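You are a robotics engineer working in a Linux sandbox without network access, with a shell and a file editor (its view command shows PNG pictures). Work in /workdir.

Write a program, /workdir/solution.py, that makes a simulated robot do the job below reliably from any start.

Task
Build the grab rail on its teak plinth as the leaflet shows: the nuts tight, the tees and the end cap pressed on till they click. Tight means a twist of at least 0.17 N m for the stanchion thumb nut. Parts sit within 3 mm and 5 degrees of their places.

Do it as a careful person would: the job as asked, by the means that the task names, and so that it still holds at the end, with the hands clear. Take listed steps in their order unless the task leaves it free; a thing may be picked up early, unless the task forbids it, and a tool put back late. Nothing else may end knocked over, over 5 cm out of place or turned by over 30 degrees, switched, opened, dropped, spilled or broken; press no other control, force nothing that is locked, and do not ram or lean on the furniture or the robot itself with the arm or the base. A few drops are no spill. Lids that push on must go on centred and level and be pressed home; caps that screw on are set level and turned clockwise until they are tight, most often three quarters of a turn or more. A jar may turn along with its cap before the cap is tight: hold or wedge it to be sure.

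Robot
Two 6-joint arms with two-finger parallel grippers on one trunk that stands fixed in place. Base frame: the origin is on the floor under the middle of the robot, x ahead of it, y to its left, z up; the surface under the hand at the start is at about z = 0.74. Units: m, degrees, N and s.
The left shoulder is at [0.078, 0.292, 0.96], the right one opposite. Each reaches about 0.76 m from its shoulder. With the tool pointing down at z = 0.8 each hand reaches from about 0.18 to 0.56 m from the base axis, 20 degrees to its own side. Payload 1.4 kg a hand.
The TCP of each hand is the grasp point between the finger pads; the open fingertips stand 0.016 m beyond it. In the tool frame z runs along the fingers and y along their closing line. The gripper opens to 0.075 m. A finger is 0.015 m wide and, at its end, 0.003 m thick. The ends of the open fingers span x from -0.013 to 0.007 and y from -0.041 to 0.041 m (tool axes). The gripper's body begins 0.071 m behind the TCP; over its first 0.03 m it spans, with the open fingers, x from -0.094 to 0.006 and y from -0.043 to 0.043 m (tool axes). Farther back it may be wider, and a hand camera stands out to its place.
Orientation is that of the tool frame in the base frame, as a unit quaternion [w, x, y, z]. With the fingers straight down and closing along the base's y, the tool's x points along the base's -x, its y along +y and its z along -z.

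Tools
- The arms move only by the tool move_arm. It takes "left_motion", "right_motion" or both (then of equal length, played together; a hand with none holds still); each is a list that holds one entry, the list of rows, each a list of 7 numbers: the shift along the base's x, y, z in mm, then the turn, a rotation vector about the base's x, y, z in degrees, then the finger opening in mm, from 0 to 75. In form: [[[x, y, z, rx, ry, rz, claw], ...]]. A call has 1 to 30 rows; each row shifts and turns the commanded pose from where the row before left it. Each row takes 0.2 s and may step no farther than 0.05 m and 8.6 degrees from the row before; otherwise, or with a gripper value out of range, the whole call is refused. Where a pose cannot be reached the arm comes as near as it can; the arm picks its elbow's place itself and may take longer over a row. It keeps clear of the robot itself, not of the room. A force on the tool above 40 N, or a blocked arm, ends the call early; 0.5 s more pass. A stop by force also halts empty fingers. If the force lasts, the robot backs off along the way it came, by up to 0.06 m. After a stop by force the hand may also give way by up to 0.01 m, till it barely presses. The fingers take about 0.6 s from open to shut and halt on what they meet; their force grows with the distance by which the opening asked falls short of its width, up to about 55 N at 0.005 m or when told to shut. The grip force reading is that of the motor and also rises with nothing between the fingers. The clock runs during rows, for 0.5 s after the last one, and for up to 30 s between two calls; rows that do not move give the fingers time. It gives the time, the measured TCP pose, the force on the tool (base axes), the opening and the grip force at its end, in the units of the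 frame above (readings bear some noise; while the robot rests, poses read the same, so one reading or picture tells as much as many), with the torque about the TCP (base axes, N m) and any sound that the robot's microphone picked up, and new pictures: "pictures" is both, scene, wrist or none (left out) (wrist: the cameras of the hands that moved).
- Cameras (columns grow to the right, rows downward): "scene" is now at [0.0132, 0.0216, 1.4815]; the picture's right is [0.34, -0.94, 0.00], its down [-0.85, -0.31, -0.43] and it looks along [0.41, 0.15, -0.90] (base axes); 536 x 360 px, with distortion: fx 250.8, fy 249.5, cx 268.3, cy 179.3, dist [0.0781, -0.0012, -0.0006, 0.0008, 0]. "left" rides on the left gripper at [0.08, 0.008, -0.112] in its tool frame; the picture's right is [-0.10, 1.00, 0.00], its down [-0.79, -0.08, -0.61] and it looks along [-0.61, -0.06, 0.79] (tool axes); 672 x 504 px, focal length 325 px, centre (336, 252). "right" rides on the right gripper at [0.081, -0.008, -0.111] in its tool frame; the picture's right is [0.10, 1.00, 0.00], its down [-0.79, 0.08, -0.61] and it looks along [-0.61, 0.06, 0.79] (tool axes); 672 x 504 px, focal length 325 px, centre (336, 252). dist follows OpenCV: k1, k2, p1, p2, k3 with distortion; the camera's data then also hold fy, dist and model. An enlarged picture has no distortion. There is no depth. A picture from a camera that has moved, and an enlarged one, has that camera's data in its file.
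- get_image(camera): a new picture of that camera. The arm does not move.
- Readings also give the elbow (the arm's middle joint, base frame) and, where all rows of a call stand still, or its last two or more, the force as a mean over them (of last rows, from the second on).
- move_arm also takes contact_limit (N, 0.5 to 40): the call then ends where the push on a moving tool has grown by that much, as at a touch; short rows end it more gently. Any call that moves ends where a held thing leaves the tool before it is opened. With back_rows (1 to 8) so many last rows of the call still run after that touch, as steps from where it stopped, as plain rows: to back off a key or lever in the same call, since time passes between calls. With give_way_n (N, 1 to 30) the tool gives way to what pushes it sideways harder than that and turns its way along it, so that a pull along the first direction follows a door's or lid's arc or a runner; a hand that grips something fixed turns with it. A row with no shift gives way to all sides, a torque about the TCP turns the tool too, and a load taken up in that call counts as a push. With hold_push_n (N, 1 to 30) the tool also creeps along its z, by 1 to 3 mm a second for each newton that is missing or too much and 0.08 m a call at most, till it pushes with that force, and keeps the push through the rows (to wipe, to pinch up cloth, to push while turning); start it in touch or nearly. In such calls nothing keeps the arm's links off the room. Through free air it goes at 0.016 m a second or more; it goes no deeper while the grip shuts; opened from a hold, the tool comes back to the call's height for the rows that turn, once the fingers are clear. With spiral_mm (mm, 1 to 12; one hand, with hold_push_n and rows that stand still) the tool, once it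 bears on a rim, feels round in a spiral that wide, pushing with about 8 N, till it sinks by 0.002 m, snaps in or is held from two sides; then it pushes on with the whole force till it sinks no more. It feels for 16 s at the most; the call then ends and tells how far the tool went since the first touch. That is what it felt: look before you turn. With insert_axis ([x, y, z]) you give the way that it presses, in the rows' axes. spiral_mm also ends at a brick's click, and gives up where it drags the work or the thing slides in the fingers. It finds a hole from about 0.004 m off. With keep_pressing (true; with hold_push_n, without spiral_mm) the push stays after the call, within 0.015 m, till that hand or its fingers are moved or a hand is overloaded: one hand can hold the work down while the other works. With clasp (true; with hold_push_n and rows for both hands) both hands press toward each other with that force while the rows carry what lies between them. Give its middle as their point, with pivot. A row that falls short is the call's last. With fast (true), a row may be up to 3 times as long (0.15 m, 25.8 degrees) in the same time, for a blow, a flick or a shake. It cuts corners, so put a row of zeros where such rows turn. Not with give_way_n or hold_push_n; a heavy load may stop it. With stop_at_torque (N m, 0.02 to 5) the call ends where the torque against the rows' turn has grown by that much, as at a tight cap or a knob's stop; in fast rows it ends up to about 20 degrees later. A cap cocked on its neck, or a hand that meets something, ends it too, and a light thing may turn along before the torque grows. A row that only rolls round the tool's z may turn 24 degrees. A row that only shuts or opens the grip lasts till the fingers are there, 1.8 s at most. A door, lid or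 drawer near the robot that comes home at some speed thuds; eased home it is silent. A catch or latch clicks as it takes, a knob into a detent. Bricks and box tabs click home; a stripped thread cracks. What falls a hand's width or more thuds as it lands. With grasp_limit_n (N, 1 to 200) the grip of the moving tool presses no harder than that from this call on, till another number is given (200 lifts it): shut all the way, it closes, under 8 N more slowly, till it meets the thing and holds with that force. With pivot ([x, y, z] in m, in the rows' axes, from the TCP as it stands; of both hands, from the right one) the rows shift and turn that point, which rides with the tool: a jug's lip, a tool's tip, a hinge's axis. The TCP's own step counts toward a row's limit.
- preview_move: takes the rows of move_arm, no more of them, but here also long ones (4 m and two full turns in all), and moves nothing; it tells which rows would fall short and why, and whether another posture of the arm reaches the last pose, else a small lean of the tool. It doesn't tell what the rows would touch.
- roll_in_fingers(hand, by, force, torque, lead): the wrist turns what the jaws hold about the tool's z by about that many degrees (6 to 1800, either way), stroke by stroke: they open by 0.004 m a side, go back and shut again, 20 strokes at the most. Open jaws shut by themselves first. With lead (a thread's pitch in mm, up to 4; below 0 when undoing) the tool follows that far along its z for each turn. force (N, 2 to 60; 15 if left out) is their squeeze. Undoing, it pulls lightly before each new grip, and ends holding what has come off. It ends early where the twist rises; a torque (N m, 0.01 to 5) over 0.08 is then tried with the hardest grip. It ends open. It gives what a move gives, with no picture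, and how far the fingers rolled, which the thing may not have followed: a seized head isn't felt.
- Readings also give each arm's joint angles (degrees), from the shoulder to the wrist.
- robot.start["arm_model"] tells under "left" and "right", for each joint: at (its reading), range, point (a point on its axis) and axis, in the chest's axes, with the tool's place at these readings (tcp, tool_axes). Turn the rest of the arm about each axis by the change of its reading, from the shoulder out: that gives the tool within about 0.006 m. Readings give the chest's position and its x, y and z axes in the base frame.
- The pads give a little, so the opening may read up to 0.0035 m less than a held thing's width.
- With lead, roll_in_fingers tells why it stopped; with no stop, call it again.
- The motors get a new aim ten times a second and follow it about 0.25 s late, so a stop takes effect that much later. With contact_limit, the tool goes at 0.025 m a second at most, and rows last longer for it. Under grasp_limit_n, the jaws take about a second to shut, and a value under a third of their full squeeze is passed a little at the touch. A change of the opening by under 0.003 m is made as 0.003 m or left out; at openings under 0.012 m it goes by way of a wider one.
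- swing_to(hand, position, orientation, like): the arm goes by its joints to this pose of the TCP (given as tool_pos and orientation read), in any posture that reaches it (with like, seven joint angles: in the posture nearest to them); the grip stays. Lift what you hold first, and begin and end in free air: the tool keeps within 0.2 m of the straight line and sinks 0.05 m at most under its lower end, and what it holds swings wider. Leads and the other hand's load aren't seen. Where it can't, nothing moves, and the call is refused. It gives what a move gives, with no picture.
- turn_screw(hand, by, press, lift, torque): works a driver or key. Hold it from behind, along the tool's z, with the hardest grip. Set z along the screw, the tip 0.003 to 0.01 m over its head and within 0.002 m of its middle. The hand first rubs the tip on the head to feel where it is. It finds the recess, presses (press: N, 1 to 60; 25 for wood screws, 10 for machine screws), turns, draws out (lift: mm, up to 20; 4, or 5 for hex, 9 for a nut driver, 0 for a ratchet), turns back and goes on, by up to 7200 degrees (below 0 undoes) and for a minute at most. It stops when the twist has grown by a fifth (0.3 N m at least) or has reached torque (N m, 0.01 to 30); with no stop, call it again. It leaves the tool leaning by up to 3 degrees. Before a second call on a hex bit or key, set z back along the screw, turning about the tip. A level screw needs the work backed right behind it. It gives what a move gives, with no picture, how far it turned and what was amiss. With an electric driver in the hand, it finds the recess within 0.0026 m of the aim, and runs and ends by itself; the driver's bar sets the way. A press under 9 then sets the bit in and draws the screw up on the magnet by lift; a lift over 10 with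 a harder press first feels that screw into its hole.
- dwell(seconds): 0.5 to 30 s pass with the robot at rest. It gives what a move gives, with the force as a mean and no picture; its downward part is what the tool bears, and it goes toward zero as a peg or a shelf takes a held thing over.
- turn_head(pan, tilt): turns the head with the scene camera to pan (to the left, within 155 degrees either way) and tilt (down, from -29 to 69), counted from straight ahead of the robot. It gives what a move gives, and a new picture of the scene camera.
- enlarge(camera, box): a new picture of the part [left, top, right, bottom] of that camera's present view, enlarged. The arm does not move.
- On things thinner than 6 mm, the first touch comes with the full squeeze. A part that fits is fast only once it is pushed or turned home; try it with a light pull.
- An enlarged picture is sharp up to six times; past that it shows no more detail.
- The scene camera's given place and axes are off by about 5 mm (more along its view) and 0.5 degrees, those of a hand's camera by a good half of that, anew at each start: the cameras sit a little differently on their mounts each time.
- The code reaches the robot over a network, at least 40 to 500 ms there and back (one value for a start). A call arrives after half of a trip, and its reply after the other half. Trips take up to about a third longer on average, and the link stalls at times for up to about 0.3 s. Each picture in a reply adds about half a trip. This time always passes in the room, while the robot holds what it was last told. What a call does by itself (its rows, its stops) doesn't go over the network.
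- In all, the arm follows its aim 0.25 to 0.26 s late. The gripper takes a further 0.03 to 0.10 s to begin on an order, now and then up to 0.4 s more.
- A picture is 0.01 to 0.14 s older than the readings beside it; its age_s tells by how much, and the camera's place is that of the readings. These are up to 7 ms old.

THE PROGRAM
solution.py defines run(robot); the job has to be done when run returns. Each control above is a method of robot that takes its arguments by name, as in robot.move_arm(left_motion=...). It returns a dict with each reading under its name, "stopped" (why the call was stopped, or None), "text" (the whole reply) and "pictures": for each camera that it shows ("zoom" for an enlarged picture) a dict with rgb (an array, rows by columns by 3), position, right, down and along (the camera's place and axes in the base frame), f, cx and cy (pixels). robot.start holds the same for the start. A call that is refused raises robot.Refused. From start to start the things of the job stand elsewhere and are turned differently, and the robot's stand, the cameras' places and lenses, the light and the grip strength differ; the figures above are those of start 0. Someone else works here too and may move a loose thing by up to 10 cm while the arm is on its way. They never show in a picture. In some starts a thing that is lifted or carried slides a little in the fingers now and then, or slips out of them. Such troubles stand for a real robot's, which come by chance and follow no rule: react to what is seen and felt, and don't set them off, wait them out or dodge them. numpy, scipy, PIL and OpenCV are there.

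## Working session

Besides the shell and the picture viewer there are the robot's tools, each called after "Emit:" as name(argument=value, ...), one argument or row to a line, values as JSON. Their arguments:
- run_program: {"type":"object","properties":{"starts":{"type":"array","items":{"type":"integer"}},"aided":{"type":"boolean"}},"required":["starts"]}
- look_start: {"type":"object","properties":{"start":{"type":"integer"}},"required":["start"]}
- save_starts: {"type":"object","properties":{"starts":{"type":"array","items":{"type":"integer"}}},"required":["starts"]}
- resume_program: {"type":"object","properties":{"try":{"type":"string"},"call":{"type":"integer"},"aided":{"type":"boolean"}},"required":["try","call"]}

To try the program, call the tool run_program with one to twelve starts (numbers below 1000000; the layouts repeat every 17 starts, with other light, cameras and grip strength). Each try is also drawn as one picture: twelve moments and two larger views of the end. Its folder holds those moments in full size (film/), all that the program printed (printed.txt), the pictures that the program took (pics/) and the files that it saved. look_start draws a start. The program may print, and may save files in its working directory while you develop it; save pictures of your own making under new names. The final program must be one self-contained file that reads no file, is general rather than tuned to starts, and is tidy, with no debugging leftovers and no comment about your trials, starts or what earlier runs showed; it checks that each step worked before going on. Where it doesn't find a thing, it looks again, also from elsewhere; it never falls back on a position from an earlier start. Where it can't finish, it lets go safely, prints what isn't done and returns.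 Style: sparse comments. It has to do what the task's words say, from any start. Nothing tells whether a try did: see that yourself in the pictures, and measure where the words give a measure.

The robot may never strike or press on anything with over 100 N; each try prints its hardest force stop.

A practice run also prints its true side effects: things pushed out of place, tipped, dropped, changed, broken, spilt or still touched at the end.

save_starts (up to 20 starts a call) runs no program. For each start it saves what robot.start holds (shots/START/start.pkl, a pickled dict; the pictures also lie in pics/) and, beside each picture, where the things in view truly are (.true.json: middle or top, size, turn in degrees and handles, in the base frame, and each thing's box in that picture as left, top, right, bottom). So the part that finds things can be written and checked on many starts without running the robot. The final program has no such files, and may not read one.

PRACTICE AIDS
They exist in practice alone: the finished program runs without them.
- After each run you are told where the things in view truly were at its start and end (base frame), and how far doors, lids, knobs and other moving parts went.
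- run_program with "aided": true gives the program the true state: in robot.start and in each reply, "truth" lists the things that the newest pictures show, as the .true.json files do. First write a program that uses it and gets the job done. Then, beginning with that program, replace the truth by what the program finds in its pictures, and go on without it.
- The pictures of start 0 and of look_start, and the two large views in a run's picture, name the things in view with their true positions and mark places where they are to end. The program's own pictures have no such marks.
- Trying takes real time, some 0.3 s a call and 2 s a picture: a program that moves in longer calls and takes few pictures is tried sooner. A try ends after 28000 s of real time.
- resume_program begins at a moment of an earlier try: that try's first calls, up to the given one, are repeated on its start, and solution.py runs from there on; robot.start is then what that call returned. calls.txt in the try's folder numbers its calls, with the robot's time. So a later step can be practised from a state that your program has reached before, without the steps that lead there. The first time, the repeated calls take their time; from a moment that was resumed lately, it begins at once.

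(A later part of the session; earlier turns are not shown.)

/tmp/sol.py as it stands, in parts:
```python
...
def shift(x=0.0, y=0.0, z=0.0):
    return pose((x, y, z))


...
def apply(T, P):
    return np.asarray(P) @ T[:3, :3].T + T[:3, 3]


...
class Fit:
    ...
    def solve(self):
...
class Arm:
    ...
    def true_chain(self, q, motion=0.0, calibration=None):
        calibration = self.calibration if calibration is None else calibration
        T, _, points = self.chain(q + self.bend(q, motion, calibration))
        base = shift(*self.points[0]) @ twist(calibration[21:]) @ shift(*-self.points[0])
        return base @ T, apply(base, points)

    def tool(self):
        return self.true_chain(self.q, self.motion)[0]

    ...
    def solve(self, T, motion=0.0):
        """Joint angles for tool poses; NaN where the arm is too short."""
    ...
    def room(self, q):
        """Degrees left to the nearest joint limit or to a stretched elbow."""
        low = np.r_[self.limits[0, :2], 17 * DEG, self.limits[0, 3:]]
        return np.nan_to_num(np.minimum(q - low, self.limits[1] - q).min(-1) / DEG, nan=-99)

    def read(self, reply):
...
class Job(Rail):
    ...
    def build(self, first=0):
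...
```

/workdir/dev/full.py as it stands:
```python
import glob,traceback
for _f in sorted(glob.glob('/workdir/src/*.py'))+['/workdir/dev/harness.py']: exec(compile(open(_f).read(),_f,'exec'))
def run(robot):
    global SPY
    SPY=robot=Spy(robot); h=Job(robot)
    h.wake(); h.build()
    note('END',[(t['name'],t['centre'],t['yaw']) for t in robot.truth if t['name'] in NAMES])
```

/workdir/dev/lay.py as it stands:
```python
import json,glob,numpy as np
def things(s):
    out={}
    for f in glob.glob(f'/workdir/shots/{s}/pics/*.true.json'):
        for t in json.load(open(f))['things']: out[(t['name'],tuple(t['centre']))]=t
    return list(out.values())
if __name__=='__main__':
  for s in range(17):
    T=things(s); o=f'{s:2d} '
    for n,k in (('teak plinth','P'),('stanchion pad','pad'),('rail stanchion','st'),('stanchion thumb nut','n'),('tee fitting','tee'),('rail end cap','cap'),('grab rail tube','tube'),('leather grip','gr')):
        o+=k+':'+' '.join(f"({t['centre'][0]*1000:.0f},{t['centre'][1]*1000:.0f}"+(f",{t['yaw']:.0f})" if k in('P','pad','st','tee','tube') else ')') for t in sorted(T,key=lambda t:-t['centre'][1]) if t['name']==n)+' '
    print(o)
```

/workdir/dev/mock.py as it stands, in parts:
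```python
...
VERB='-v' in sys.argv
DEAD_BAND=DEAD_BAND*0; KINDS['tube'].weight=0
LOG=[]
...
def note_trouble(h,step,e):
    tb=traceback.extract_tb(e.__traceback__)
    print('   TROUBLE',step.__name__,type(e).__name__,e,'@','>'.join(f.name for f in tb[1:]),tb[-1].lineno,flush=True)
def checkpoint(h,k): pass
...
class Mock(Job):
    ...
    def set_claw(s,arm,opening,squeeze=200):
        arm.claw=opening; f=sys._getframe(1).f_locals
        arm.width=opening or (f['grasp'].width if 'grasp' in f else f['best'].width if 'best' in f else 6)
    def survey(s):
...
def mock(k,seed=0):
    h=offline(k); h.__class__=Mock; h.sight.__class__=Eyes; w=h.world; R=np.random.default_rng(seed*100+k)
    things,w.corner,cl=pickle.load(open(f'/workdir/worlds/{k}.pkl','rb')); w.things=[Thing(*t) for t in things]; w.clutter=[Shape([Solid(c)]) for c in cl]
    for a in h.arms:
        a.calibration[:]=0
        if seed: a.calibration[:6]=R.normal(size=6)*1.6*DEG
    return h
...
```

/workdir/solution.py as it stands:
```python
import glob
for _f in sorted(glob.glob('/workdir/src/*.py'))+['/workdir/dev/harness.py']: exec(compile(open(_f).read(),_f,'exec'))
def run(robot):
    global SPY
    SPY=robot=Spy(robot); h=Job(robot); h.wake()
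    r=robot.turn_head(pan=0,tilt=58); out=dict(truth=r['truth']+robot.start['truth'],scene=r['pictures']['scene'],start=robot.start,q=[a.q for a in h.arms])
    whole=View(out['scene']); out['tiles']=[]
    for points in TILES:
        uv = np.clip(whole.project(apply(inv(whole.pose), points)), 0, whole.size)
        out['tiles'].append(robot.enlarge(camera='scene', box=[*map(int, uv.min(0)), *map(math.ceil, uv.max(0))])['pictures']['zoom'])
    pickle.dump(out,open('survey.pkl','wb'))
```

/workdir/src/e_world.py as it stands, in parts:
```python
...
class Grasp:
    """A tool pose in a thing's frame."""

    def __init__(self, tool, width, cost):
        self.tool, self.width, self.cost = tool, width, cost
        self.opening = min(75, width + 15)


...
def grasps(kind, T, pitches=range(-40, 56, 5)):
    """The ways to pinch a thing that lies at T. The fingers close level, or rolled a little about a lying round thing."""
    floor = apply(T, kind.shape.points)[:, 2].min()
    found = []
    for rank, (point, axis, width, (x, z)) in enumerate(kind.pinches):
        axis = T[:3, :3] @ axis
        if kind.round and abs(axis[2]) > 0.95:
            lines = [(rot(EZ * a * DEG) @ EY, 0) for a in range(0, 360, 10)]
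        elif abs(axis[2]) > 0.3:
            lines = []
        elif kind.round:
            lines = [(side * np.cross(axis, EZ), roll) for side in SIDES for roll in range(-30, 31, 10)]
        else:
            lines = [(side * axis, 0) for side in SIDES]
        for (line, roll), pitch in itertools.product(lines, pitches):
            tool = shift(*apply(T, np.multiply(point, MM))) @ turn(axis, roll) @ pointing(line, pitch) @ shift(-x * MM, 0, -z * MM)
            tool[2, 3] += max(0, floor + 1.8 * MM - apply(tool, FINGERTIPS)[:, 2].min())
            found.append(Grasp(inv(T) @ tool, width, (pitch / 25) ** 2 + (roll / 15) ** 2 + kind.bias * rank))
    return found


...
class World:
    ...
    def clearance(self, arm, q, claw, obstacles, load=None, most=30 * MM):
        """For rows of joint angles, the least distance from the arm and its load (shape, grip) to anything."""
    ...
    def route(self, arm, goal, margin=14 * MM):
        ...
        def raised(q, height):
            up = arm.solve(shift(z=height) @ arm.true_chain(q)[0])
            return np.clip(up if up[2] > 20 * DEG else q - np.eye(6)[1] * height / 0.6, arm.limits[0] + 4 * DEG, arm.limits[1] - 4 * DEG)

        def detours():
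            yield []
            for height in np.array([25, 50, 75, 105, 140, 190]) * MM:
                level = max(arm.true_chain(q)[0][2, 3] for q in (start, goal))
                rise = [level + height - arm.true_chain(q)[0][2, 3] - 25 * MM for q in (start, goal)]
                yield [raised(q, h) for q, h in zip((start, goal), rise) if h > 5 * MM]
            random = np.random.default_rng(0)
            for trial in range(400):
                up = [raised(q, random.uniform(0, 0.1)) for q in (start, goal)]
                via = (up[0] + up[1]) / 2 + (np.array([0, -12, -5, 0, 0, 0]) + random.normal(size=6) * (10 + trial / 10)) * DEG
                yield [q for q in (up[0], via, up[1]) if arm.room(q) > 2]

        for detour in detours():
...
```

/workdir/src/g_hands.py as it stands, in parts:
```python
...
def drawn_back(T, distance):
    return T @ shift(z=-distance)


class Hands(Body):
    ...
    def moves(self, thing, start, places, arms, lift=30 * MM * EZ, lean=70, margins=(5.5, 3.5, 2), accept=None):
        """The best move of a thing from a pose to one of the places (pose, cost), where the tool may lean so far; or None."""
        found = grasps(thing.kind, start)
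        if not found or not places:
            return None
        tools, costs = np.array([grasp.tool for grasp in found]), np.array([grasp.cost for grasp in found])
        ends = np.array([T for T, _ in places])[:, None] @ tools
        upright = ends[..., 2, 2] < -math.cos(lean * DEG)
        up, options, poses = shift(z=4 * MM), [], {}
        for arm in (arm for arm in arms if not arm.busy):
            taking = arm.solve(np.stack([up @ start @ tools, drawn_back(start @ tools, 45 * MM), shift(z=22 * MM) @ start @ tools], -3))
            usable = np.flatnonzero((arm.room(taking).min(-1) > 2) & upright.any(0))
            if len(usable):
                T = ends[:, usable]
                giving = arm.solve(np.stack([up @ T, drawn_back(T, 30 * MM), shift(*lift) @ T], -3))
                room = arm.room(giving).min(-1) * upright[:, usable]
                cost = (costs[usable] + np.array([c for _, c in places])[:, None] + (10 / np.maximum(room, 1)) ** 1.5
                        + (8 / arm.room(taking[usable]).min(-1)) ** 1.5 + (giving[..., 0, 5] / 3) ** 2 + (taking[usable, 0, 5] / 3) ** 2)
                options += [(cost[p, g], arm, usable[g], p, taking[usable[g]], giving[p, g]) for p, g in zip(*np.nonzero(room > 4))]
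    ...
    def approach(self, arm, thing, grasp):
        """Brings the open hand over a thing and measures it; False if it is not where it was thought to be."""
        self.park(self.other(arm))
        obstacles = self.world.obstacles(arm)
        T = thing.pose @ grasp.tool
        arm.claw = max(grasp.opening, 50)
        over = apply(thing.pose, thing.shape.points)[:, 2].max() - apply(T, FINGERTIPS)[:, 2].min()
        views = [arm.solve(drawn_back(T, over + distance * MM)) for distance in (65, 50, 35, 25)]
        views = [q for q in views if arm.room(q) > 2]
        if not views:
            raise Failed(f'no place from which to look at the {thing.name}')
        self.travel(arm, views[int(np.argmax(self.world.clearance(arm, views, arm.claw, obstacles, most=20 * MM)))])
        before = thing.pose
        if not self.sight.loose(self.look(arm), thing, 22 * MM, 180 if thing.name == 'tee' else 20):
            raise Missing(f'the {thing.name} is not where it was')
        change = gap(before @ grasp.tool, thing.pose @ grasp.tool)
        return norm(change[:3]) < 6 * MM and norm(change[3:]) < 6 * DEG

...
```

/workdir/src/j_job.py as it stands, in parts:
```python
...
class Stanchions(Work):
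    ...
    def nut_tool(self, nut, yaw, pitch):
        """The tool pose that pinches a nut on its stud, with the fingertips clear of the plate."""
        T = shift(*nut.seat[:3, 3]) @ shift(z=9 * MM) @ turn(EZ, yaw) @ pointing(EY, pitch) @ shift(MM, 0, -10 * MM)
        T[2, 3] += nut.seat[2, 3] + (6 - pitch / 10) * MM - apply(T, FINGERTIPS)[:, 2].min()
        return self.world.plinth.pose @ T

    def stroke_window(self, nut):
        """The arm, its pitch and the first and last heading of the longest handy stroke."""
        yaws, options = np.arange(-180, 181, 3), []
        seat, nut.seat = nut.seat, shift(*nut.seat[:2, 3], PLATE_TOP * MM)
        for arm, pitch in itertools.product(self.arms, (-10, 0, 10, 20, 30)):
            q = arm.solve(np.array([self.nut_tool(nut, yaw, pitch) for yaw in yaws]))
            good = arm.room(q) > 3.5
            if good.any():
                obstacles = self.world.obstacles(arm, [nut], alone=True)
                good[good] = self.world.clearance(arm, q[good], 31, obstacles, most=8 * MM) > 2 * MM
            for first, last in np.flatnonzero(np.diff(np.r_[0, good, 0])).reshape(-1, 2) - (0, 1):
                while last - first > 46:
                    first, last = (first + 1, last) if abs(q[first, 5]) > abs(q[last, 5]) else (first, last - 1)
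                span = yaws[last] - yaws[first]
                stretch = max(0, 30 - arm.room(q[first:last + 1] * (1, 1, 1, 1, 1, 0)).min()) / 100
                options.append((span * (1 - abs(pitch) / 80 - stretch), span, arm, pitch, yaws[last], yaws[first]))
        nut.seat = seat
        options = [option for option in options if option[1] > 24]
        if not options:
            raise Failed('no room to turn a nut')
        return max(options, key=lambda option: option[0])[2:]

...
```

```bash
cd /workdir && sed -i 's/DEAD_BAND=DEAD_BAND\*0;/DEAD_BAND=DEAD_BAND*1e-3;/' dev/mock.py && export OMP_NUM_THREADS=1 OPENBLAS_NUM_THREADS=1 && (timeout 560 python3 dev/mock.py 0 1 2 3 4 5 6 7 8 > /tmp/m0.txt 2>&1 & timeout 560 python3 dev/mock.py 9 10 11 12 13 14 15 16 > /tmp/m1.txt 2>&1; wait); cat /tmp/m0.txt /tmp/m1.txt; python3 dev/lay.py
```

```text
LAYOUT 0 [345. 135.] corner [219. 497.] 
   TROUBLE set_tee Failed no place from which to look at the tee @ set_tee>bring>fetch>approach 182
Stopped at the left tee: no place from which to look at the tee. Not done: the left tee, the right tee, the grip and the tube, the end cap, centring the grip
   cpu 11 s, 725 s of rows; RELAY tee [453. 400. 755.]
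LAYOUT 1 [354.  27.] corner [219. 397.] 
The grab rail is built.
   cpu 24 s, 935 s of rows; RELAY tee [543. 322. 755.]; RELAY tee [545. 332. 775.]; RELAY tee [ 295. -218.  775.]
LAYOUT 2 [248. 113.] corner [100. 495.] 
   TROUBLE set_tee Failed no place from which to look at the tee @ set_tee>bring>fetch>approach 182
Stopped at the left tee: no place from which to look at the tee. Not done: the left tee, the right tee, the grip and the tube, the end cap, centring the grip
   cpu 13 s, 953 s of rows; RELAY tee [375. 438. 755.]
LAYOUT 3 [330.  88.] corner [219. 443.] 
The grab rail is built.
   cpu 8 s, 961 s of rows; RELAY tee [520. 303. 775.]; RELAY tee [ 547. -207.  755.]; RELAY tee [ 545. -197.  775.]
LAYOUT 4 [240. 116.] corner [123. 504.] 
The grab rail is built.
   cpu 22 s, 1197 s of rows; RELAY tee [386. 410. 755.]; RELAY tee [295. 414. 775.]; RELAY tee [ 370. -111.  775.]
LAYOUT 5 [418. 147.] corner [268. 504.] 
   TROUBLE thread_tube Failed no clear way for the left arm @ thread_tube>retake_tube>travel>route>route 198
Stopped at the grip and the tube: no clear way for the left arm. Not done: the grip and the tube, the end cap, centring the grip
   cpu 33 s, 854 s of rows; RELAY nut [420. 389. 740.]; RELAY nut [545. -36. 740.]; RELAY tee [428. 432. 755.]; RELAY tee [420. 439. 775.]; RELAY tee [ 472. -101.  755.]; RELAY tee [ 420. -111.  775.]; RELAY grip [ 370. -111.  756.]
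LAYOUT 6 [289.  63.] corner [182. 443.] 
   TROUBLE thread_tube Missing the fingers did not close on the tube @ thread_tube>retake_tube 124
Stopped at the grip and the tube: the fingers did not close on the tube. Not done: the grip and the tube, the end cap, centring the grip
   cpu 29 s, 1124 s of rows; RELAY tee [379. 349. 755.]; RELAY tee [370. 353. 775.]; RELAY tee [ 475. -106.  755.]; RELAY tee [470. -97. 775.]
LAYOUT 7 [429.  29.] corner [314. 403.] 
The grab rail is built.
   cpu 8 s, 872 s of rows; RELAY nut [ 520. -187.  740.]; RELAY tee [520. 338. 775.]; RELAY tee [ 520. -212.  775.]
LAYOUT 8 [319.  83.] corner [161. 450.] 
The grab rail is built.
   cpu 20 s, 963 s of rows; RELAY tee [420. 385. 775.]; RELAY tee [ 320. -215.  775.]
LAYOUT 9 [256.  73.] corner [123. 445.] 
   TROUBLE thread_tube Missing the fingers did not close on the tube @ thread_tube>retake_tube 124
Stopped at the grip and the tube: the fingers did not close on the tube. Not done: the grip and the tube, the end cap, centring the grip
   cpu 25 s, 1092 s of rows; RELAY tee [345. 380. 775.]; RELAY tee [ 345. -170.  775.]
LAYOUT 10 [391. 132.] corner [267. 491.] 
The grab rail is built.
   cpu 20 s, 847 s of rows; RELAY tee [595. 351. 775.]; RELAY tee [ 520. -149.  775.]
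LAYOUT 11 [217. 117.] corner [128. 500.] 
The grab rail is built.
   cpu 20 s, 1291 s of rows; RELAY tee [400. 426. 755.]; RELAY tee [395. 435. 775.]
LAYOUT 12 [382.  49.] corner [268. 404.] 
The grab rail is built.
   cpu 11 s, 870 s of rows; RELAY nut [420. 289. 740.]; RELAY tee [470. 314. 775.]; RELAY tee [ 520. -161.  775.]
LAYOUT 13 [236.  90.] corner [119. 438.] 
   TROUBLE thread_tube Missing the fingers did not close on the tube @ thread_tube>retake_tube 124
Stopped at the grip and the tube: the fingers did not close on the tube. Not done: the grip and the tube, the end cap, centring the grip
   cpu 19 s, 1177 s of rows; RELAY tee [470. 373. 775.]; RELAY tee [ 370. -152.  775.]
LAYOUT 14 [355. 139.] corner [221. 502.] 
   TROUBLE set_tee Failed no place from which to look at the tee @ set_tee>bring>fetch>approach 182
Stopped at the left tee: no place from which to look at the tee. Not done: the left tee, the right tee, the grip and the tube, the end cap, centring the grip
   cpu 6 s, 715 s of rows; RELAY tee [472. 422. 755.]
LAYOUT 15 [409. 135.] corner [268. 499.] 
The grab rail is built.
   cpu 17 s, 895 s of rows; RELAY nut [570. 434. 740.]; RELAY tee [593. 374. 755.]; RELAY tee [595. 384. 775.]; RELAY tee [ 370. -116.  775.]
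LAYOUT 16 [323. -28.] corner [221. 345.] 
   TROUBLE fasten Failed no clear way for the left arm @ fasten>screw>travel>route>route 198
Stopped at nut 4: no clear way for the left arm. Not done: nut 4, the left tee, the right tee, the grip and the tube, the end cap, centring the grip
   cpu 13 s, 556 s of rows; 
 0 P:(344,137,-93) pad:(316,318,-91) (305,-68,-83) st:(326,389,-98) (320,-181,-92) n:(369,476) (510,339) (447,-77) (423,-134) tee:(457,417,96) (520,-40,25) cap:(501,-187) tube:(478,151,174) gr:(535,136) 
 1 P:(355,25,-90) pad:(345,222,-91) (324,-204,-103) st:(341,292,-84) (338,-282,-93) n:(445,344) (653,214) (548,-124) (565,-311) tee:(570,338,41) (445,-162,-105) cap:(442,-264) tube:(475,27,176) gr:(532,15) 
 2 P:(254,108,-84) pad:(236,355,94) (228,-99,-79) st:(284,441,-65) (295,-171,-86) n:(421,395) (450,341) (419,-63) (504,-123) tee:(400,464,129) (461,-212,-176) cap:(333,-82) tube:(385,115,-179) gr:(443,108) 
 3 P:(331,89,-96) pad:(335,288,-86) (351,-129,-90) st:(407,361,83) (311,-215,86) n:(515,288) (454,288) (488,-105) (465,-162) tee:(551,231,-167) cap:(554,-75) tube:(472,70,-179) gr:(531,62) 
 4 P:(239,114,-100) pad:(245,312,-84) (240,-85,-93) st:(273,411,-117) (211,-161,-78) n:(397,345) (452,284) (471,-64) (436,-181) tee:(527,395,-28) (365,-103,-113) cap:(486,-157) tube:(398,153,178) gr:(456,143) 
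 5 P:(416,147,-92) pad:(372,343,-85) (394,-58,-96) st:(418,409,-92) (362,-162,-108) n:(600,457) (609,-67) (584,-238) tee:(535,419,106) (504,-145,104) cap:(621,-1) tube:(536,205,-177) gr:(595,199) 
 6 P:(287,66,-84) pad:(280,275,-90) (305,-129,-92) st:(297,379,-148) (266,-196,-84) n:(478,359) (479,296) (460,-160) (545,-257) tee:(401,329,171) (474,-68,102) cap:(496,-233) tube:(423,127,176) gr:(481,115) 
 7 P:(429,27,-97) pad:(453,221,-91) (528,-174,-98) st:(410,319,124) (438,-248,-89) n:(646,255) (596,245) (759,-186) (458,-302) tee:(531,332,-27) (584,-270,-152) cap:(654,-191) tube:(564,37,179) gr:(622,28) 
 8 P:(319,79,-90) pad:(328,295,-71) (274,-116,-94) st:(446,351,-7) (277,-188,-96) n:(531,299) (509,221) (468,-172) (456,-225) tee:(365,404,2) (382,-117,-25) cap:(404,-222) tube:(433,83,-180) gr:(491,75) 
 9 P:(258,73,-91) pad:(235,267,-79) (282,-112,-84) st:(206,356,-106) (216,-185,-99) n:(538,361) (439,263) (552,-173) (434,-187) tee:(356,292,107) (329,-199,80) cap:(445,-80) tube:(383,83,-180) gr:(441,75) 
10 P:(394,134,-91) pad:(392,329,-88) (425,-58,-103) st:(369,390,-92) (377,-137,-95) n:(399,448) (501,381) (586,-173) (424,-196) tee:(644,377,-53) (526,-175,11) cap:(597,-99) tube:(541,150,-178) gr:(599,144) 
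11 P:(217,118,-87) pad:(224,321,-95) (208,-88,-91) st:(231,411,-93) (225,-175,71) n:(482,410) (442,314) (443,-139) (334,-142) tee:(410,430,44) (392,-48,-93) cap:(447,-25) tube:(358,163,-172) gr:(416,163) 
12 P:(381,47,-89) pad:(392,231,-89) (371,-190,-103) st:(406,345,93) (399,-283,-95) n:(358,284) (657,214) (610,-88) (582,-220) tee:(541,269,-113) (511,-206,-67) cap:(623,-168) tube:(514,79,174) gr:(571,64) 
13 P:(236,94,-90) pad:(230,275,-90) (216,-140,-87) st:(237,364,55) (260,-207,-96) n:(362,340) (489,292) (477,-48) (473,-155) tee:(401,415,-49) (345,-135,-128) cap:(526,-185) tube:(362,155,-171) gr:(420,156) 
14 P:(353,140,-89) pad:(336,335,-96) (364,-69,-86) st:(465,403,-176) (316,-180,-86) n:(306,406) (565,274) (573,-41) (461,-137) tee:(551,406,129) (471,-195,90) cap:(511,-34) tube:(487,145,179) gr:(545,136) 
15 P:(410,135,94) pad:(422,320,-92) (368,-63,-102) st:(471,407,-109) (350,-143,-90) n:(360,471) (617,-115) (468,-186) tee:(682,329,32) (487,-101,-60) cap:(563,-51) tube:(541,141,178) gr:(599,131) 
16 P:(323,-28,-87) pad:(371,158,-89) (320,-232,-90) st:(335,242,119) (310,-314,-65) n:(505,-209) (624,-325) tee:(445,294,-80) (443,-321,-171) cap:(420,-209) tube:(462,-26,172) gr:(518,-42) 
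```

```bash
cd /workdir && cp -r src bak/src_5 && python3 - <<'E'
import re
p='dev/mock.py'; s=open(p).read()
s=s.replace("(f['grasp'].width if 'grasp' in f else f['best'].width if 'best' in f else 6)","(f['best'].width if 'best' in f else f['grasp'].width if 'grasp' in f else 6)")
s=s.replace("tb[-1].lineno,flush=True)","tb[-1].lineno,flush=True); globals()['TB']=e.__traceback__")
open(p,'w').write(s)
p='src/e_world.py'; s=open(p).read()
s=s.replace('''    """A tool pose in a thing's frame."""

    def __init__(self, tool, width, cost):
        self.tool, self.width, self.cost = tool, width, cost
''','''    """A tool pose in a thing's frame; drawn back by over, the fingertips are clear of the thing."""

    def __init__(self, tool, width, cost, over=0.0):
        self.tool, self.width, self.cost, self.over = tool, width, cost, over
''')
s=s.replace('''    floor = apply(T, kind.shape.points)[:, 2].min()
''','''    floor, top = np.sort(apply(T, kind.shape.points)[:, 2])[[0, -1]]
''')
s=s.replace('''            found.append(Grasp(inv(T) @ tool, width, (pitch / 25) ** 2 + (roll / 15) ** 2 + kind.bias * rank))
''','''            over = (top + 7 * MM - apply(tool, FINGERTIPS)[:, 2].min()) / -tool[2, 2]
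            found.append(Grasp(inv(T) @ tool, width, (pitch / 25) ** 2 + (roll / 15) ** 2 + kind.bias * rank, over))
''')
open(p,'w').write(s)
p='src/g_hands.py'; s=open(p).read()
s=s.replace('''        ends = np.array([T for T, _ in places])[:, None] @ tools
''','''        above = np.array([drawn_back(grasp.tool, grasp.over + 14 * MM) for grasp in found])
        ends = np.array([T for T, _ in places])[:, None] @ tools
''')
s=s.replace("drawn_back(start @ tools, 45 * MM), shift(z=22","start @ above, shift(z=22")
s=s.replace('''        over = apply(thing.pose, thing.shape.points)[:, 2].max() - apply(T, FINGERTIPS)[:, 2].min()
        views = [arm.solve(drawn_back(T, over + distance * MM)) for distance in (65, 50, 35, 25)]
''','''        views = [arm.solve(drawn_back(T, grasp.over + distance * MM)) for distance in (58, 43, 28, 14)]
''')
s=s.replace('''        T = thing.pose @ grasp.tool
        over = apply(thing.pose, thing.shape.points)[:, 2].max() - apply(T, FINGERTIPS)[:, 2].min() + 7 * MM
        over /= -T[2, 2]
''','''        T, over = thing.pose @ grasp.tool, grasp.over
''')
open(p,'w').write(s)
E
cat > /tmp/d1.py <<'E'
exec(open('/workdir/dev/mock.py').read().split("if __name__")[0])
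k=int(sys.argv[1]); h=mock(k); h.build(0)
tb=TB
while tb.tb_next: tb=tb.tb_next
L=tb.tb_frame.f_locals; arm=L['arm']; w=h.world
print('start',L['start']/DEG,arm.true_chain(L['start'])[0][:3,3]/MM,'goal',L['goal']/DEG,arm.true_chain(L['goal'])[0][:3,3]/MM,'ends',L['ends']/MM,L['claw'])
for q in np.linspace(L['start'],L['goal'],12):
    c=[(w.clearance(arm,q,L['claw'],[o],L['load'])[0]/MM,o) for o in L['obstacles']]; c=min(c,key=lambda x:x[0])
    print(np.round(q/DEG),'%.1f'%c[0],[n for n,v in globals().items() if v is c[1][0]],c[1][1][:3,3]/MM)
E
export OMP_NUM_THREADS=1 OPENBLAS_NUM_THREADS=1; python3 /tmp/d1.py 16 & python3 /tmp/d1.py 5 > /tmp/o5; wait; cat /tmp/o5
```

```text
   TROUBLE fasten Failed no clear way for the left arm @ fasten>screw>travel>route>route 199
Stopped at nut 4: no clear way for the left arm. Not done: nut 4, the left tee, the right tee, the grip and the tube, the end cap, centring the grip
start [ -0.   -55.   138.     8.    90.01   0.  ] [ 339.1   300.13 1152.63] goal [nan nan nan nan nan nan] [nan nan nan] ends [9.94  nan] 36
[nan nan nan nan nan nan] nan ['ROBOT_PLATE'] [0. 0. 0.]
[nan nan nan nan nan nan] nan ['ROBOT_PLATE'] [0. 0. 0.]
[nan nan nan nan nan nan] nan ['ROBOT_PLATE'] [0. 0. 0.]
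[nan nan nan nan nan nan] nan ['ROBOT_PLATE'] [0. 0. 0.]
[nan nan nan nan nan nan] nan ['ROBOT_PLATE'] [0. 0. 0.]
[nan nan nan nan nan nan] nan ['ROBOT_PLATE'] [0. 0. 0.]
[nan nan nan nan nan nan] nan ['ROBOT_PLATE'] [0. 0. 0.]
[nan nan nan nan nan nan] nan ['ROBOT_PLATE'] [0. 0. 0.]
[nan nan nan nan nan nan] nan ['ROBOT_PLATE'] [0. 0. 0.]
[nan nan nan nan nan nan] nan ['ROBOT_PLATE'] [0. 0. 0.]
[nan nan nan nan nan nan] nan ['ROBOT_PLATE'] [0. 0. 0.]
[nan nan nan nan nan nan] nan ['ROBOT_PLATE'] [0. 0. 0.]
   TROUBLE thread_tube Failed no clear way for the left arm @ thread_tube>retake_tube>travel>route>route 199
Stopped at the grip and the tube: no clear way for the left arm. Not done: the grip and the tube, the end cap, centring the grip
start [-11.95   3.91 122.98  32.58  89.59  77.28] [406.64 328.26 896.08] goal [ -16.9    26.02   90.72   63.26   90.01 -108.51] [426.23 454.99 900.21] ends [-10.16  28.5 ] 44
[-12.   4. 123.  33.  90.  77.] -8.7 ['BALL'] [ 322.67  183.67 1002.87]
[-12.   6. 120.  35.  90.  60.] -4.2 ['BALL'] [ 322.67  183.67 1002.87]
[-13.   8. 117.  38.  90.  43.] 18.5 ['BALL'] [ 322.67  183.67 1002.87]
[-13.  10. 114.  41.  90.  27.] 24.5 ['TUBE'] [425.95 444.98 841.73]
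[-14.  12. 111.  44.  90.  10.] 29.8 ['TUBE'] [425.95 444.98 841.73]
[-14.  14. 108.  47.  90.  -7.] 30.0 ['ROBOT_PLATE'] [0. 0. 0.]
[-15.  16. 105.  49.  90. -24.] 30.0 ['ROBOT_PLATE'] [0. 0. 0.]
[-15.  18. 102.  52.  90. -41.] 30.0 ['ROBOT_PLATE'] [0. 0. 0.]
[-16.  20. 100.  55.  90. -58.] 4.4 ['STAIR'] [268.21 503.7  740.  ]
[-16.  22.  97.  58.  90. -75.] 21.9 ['STAIR'] [268.21 503.7  740.  ]
[-16.  24.  94.  60.  90. -92.] 29.6 ['TUBE'] [425.95 444.98 841.73]
[ -17.   26.   91.   63.   90. -109.] 30.0 ['ROBOT_PLATE'] [0. 0. 0.]
```

```bash
cd /workdir && python3 - <<'E'
p='src/j_job.py'; s=open(p).read()
s=s.replace('''            q = arm.solve(np.array([self.nut_tool(nut, yaw, pitch) for yaw in yaws]))
            good = arm.room(q) > 3.5
''','''            tools = np.array([self.nut_tool(nut, yaw, pitch) for yaw in yaws])
            q = arm.solve(tools)
            good = (arm.room(q) > 3.5) & (arm.room(arm.solve(shift(z=32 * MM) @ tools)) > 1)
''')
open(p,'w').write(s)
p='src/e_world.py'; s=open(p).read()
s=s.replace('''            for trial in range(400):
                up = [raised(q, random.uniform(0, 0.1)) for q in (start, goal)]
                via = (up[0] + up[1]) / 2 + (np.array([0, -12, -5, 0, 0, 0]) + random.normal(size=6) * (10 + trial / 10)) * DEG
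                yield [q for q in (up[0], via, up[1]) if arm.room(q) > 2]
''','''            for trial in range(600):
                up = [raised(q, random.uniform(0, 0.1)) if trial % 3 else q + random.normal(size=6) * 6 * DEG for q in (start, goal)]
                via = (up[0] + up[1]) / 2 + (np.array([0, -12, -5, 0, 0, 0]) + random.normal(size=6) * (8 + trial / 15)) * DEG
                vias = [via] if trial % 2 else [np.r_[via[:5], q[5]] for q in up]
                yield [q for q in (up[0], *vias, up[1]) if arm.room(q) > 2]
''')
open(p,'w').write(s)
E
export OMP_NUM_THREADS=1 OPENBLAS_NUM_THREADS=1 && (timeout 560 python3 dev/mock.py 0 1 2 3 4 5 6 7 8 > /tmp/m0.txt 2>&1 & timeout 560 python3 dev/mock.py 9 10 11 12 13 14 15 16 > /tmp/m1.txt 2>&1; wait); cat /tmp/m0.txt /tmp/m1.txt | grep -v 'is built'
```

```text
LAYOUT 0 [345. 135.] corner [219. 497.] 
   cpu 23 s, 981 s of rows; RELAY tee [450. 398. 755.]; RELAY tee [365. 134. 798.]; RELAY tee [ 450. -102.  755.]; RELAY tee [ 570. -118.  775.]
LAYOUT 1 [354.  27.] corner [219. 397.] 
   cpu 15 s, 938 s of rows; RELAY tee [543. 322. 755.]; RELAY tee [545. 332. 775.]; RELAY tee [ 345. -268.  775.]
LAYOUT 2 [248. 113.] corner [100. 495.] 
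   cpu 34 s, 1217 s of rows; RELAY tee [372. 439. 755.]; RELAY tee [370. 430. 775.]; RELAY tee [ 495. -195.  775.]
LAYOUT 3 [330.  88.] corner [219. 443.] 
   cpu 9 s, 962 s of rows; RELAY tee [520. 303. 775.]; RELAY tee [ 547. -207.  755.]; RELAY tee [ 545. -197.  775.]
LAYOUT 4 [240. 116.] corner [123. 504.] 
   cpu 22 s, 1202 s of rows; RELAY tee [386. 410. 755.]; RELAY tee [295. 414. 775.]; RELAY tee [ 370. -111.  775.]
LAYOUT 5 [418. 147.] corner [268. 504.] 
   cpu 28 s, 972 s of rows; RELAY nut [420. 389. 740.]; RELAY nut [545. -36. 740.]; RELAY tee [428. 432. 755.]; RELAY tee [420. 439. 775.]; RELAY tee [ 522. -101.  755.]; RELAY tee [ 470. -111.  775.]; RELAY grip [ 370. -111.  756.]
LAYOUT 6 [289.  63.] corner [182. 443.] 
   cpu 17 s, 1222 s of rows; RELAY tee [379. 349. 755.]; RELAY tee [370. 353. 775.]; RELAY tee [ 475. -106.  755.]; RELAY tee [470. -97. 775.]
LAYOUT 7 [429.  29.] corner [314. 403.] 
   cpu 8 s, 872 s of rows; RELAY nut [ 520. -187.  740.]; RELAY tee [520. 338. 775.]; RELAY tee [ 520. -212.  775.]
LAYOUT 8 [319.  83.] corner [161. 450.] 
   cpu 16 s, 970 s of rows; RELAY tee [420. 385. 775.]; RELAY tee [ 320. -215.  775.]
LAYOUT 9 [256.  73.] corner [123. 445.] 
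   cpu 24 s, 1198 s of rows; RELAY tee [345. 380. 775.]; RELAY tee [ 345. -170.  775.]
LAYOUT 10 [391. 132.] corner [267. 491.] 
   cpu 20 s, 850 s of rows; RELAY tee [595. 351. 775.]; RELAY tee [ 520. -149.  775.]
LAYOUT 11 [217. 117.] corner [128. 500.] 
   cpu 16 s, 1296 s of rows; RELAY tee [400. 426. 755.]; RELAY tee [395. 435. 775.]
LAYOUT 12 [382.  49.] corner [268. 404.] 
   cpu 9 s, 871 s of rows; RELAY nut [420. 289. 740.]; RELAY tee [470. 314. 775.]; RELAY tee [ 520. -161.  775.]
LAYOUT 13 [236.  90.] corner [119. 438.] 
   cpu 15 s, 1271 s of rows; RELAY tee [470. 373. 775.]; RELAY tee [ 370. -152.  775.]
LAYOUT 14 [355. 139.] corner [221. 502.] 
   cpu 30 s, 996 s of rows; RELAY tee [518. 422. 755.]; RELAY tee [495. 412. 775.]; RELAY tee [ 461. -142.  755.]; RELAY tee [ 470. -138.  775.]
LAYOUT 15 [409. 135.] corner [268. 499.] 
   cpu 9 s, 908 s of rows; RELAY nut [570. 434. 740.]; RELAY tee [593. 374. 755.]; RELAY tee [595. 384. 775.]; RELAY tee [ 370. -116.  775.]
LAYOUT 16 [323. -28.] corner [221. 345.] 
   cpu 19 s, 988 s of rows; RELAY tee [420. 280. 775.]; RELAY tee [ 395. -295.  775.]
```

```bash
cd /workdir; export OMP_NUM_THREADS=1 OPENBLAS_NUM_THREADS=1 && (timeout 570 python3 dev/mock.py -r 1 > /tmp/m0.txt 2>&1 & timeout 570 python3 dev/mock.py -r 2 > /tmp/m1.txt 2>&1; wait); cat /tmp/m0.txt /tmp/m1.txt | grep -v 'is built' | grep -B1 -A1 -E 'TROUBLE|LIMIT|Error' | cut -c1-220; grep -c 'is built' /tmp/m0.txt /tmp/m1.txt; grep -h 'RELAY grip' /tmp/m?.txt | wc -l
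```

```text
/tmp/m0.txt:17
/tmp/m1.txt:17
2
```

```bash
cd /workdir && cp dev/full.py solution.py
```

```text
(no output)
```

Emit:
run_program(
  starts=[5,8],
  aided=true,
)

```text
start 5: the program ran to its end; ended at 324 s after 253 calls; force stops 0; side effects: none; picture: runs/049_start5/film.png
truly, at the start (base frame, m): teak plinth middle [0.416, 0.147, 0.763], turned -92.0 degrees; stanchion pad middle [0.372, 0.343, 0.744], turned -85.0 degrees; rail stanchion middle [0.418, 0.409, 0.773], turned -92.0 degrees; stanchion pad middle [0.394, -0.058, 0.744], turned -96.0 degrees; rail stanchion middle [0.362, -0.162, 0.773], turned -108.0 degrees; leather grip middle [0.595, 0.199, 0.769], turned -177.0 degrees; grab rail tube middle [0.536, 0.205, 0.764], turned -177.0 degrees; tee fitting middle [0.535, 0.419, 0.755], turned 106.0 degrees; tee fitting middle [0.504, -0.145, 0.755], turned 104.0 degrees; stanchion thumb nut middle [0.6, 0.457, 0.747], turned -71.0 degrees; stanchion thumb nut middle [0.584, -0.238, 0.747], turned 161.0 degrees; stanchion thumb nut middle [0.609, -0.067, 0.747], turned 150.0 degrees; rail end cap middle [0.621, -0.001, 0.753], turned -137.0 degrees; teal vinyl pleat middle [0.34, -0.318, 0.756], turned 0.0 degrees; blue vinyl bolster middle [0.425, -0.318, 0.759], turned 0.0 degrees; white vinyl pleat middle [0.51, -0.318, 0.756], turned 0.0 degrees
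truly, at the end (base frame, m): teak plinth middle [0.416, 0.147, 0.763], turned -92.0 degrees; stanchion pad middle [0.419, 0.246, 0.767], turned -92.0 degrees; rail stanchion middle [0.421, 0.246, 0.804], turned -92.0 degrees; stanchion pad middle [0.413, 0.048, 0.767], turned -92.0 degrees; rail stanchion middle [0.414, 0.046, 0.804], turned -92.0 degrees; leather grip middle [0.595, 0.199, 0.769], turned -177.0 degrees; grab rail tube middle [0.536, 0.205, 0.764], turned -177.0 degrees; tee fitting middle [0.535, 0.419, 0.755], turned 106.0 degrees; tee fitting middle [0.504, -0.145, 0.755], turned 104.0 degrees; stanchion thumb nut middle [0.653, 0.401, 0.747], turned 117.0 degrees; stanchion thumb nut middle [0.617, 0.464, 0.747], turned -120.0 degrees; stanchion thumb nut middle [0.584, -0.238, 0.747], turned 161.0 degrees; stanchion thumb nut middle [0.609, -0.067, 0.747], turned 150.0 degrees; rail end cap middle [0.621, -0.001, 0.753], turned -137.0 degrees; teal vinyl pleat middle [0.34, -0.318, 0.756], turned 0.0 degrees; blue vinyl bolster middle [0.425, -0.318, 0.759], turned 0.0 degrees
Stopped at nut 1: the plinth is not to be seen. Not done: nut 1, nut 2, nut 3, nut 4, the left tee, the right tee, the grip and the tube, the end cap, centring the grip
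While letting go: the plinth is not to be seen
While letting go: the plinth is not to be seen
While letting go: the plinth is not to be seen

start 8: the program ran to its end; ended at 1781 s after 899 calls; force stops 3, the hardest at 84 N; side effects: none; picture: runs/049_start8/film.png
truly, at the start (base frame, m): teak plinth middle [0.319, 0.079, 0.763], turned -90.0 degrees; stanchion pad middle [0.328, 0.295, 0.744], turned -71.0 degrees; rail stanchion middle [0.446, 0.351, 0.773], turned -7.0 degrees; stanchion pad middle [0.274, -0.116, 0.744], turned -94.0 degrees; rail stanchion middle [0.277, -0.188, 0.773], turned -96.0 degrees; leather grip middle [0.491, 0.075, 0.769], turned -180.0 degrees; grab rail tube middle [0.433, 0.083, 0.764], turned -180.0 degrees; tee fitting middle [0.365, 0.404, 0.755], turned 2.0 degrees; tee fitting middle [0.382, -0.117, 0.755], turned -25.0 degrees; stanchion thumb nut middle [0.509, 0.221, 0.747], turned 136.0 degrees; stanchion thumb nut middle [0.531, 0.299, 0.747], turned -172.0 degrees; stanchion thumb nut middle [0.468, -0.172, 0.747], turned -165.0 degrees; stanchion thumb nut middle [0.456, -0.225, 0.747], turned -169.0 degrees; rail end cap middle [0.404, -0.222, 0.753], turned -78.0 degrees; tube rest middle [0.462, 0.075, 0.755], turned -90.0 degrees; blue vinyl bolster middle [0.325, -0.368, 0.759], turned 0.0 degrees
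truly, at the end (base frame, m): teak plinth middle [0.319, 0.079, 0.763], turned -90.0 degrees; stanchion pad middle [0.318, 0.179, 0.767], turned -90.0 degrees; rail stanchion middle [0.318, 0.179, 0.804], turned -89.0 degrees; stanchion pad middle [0.319, -0.02, 0.767], turned -89.0 degrees; rail stanchion middle [0.32, -0.02, 0.804], turned -90.0 degrees; leather grip middle [0.319, 0.08, 0.85], turned 0.0 degrees; grab rail tube middle [0.319, 0.083, 0.851], turned -179.0 degrees; tee fitting middle [0.319, 0.179, 0.842], turned 90.0 degrees; tee fitting middle [0.32, -0.02, 0.842], turned 91.0 degrees; stanchion thumb nut middle [0.268, 0.179, 0.782], turned -153.0 degrees; stanchion thumb nut middle [0.368, 0.18, 0.782], turned 136.0 degrees; stanchion thumb nut middle [0.27, -0.021, 0.782], turned -117.0 degrees; stanchion thumb nut middle [0.37, -0.02, 0.782], turned -141.0 degrees; rail end cap middle [0.32, -0.057, 0.851], turned 0.0 degrees; blue vinyl bolster middle [0.325, -0.368, 0.759], turned 0.0 degrees; white vinyl pleat middle [0.41, -0.368, 0.756], turned 0.0 degrees
The grab rail is built.
```

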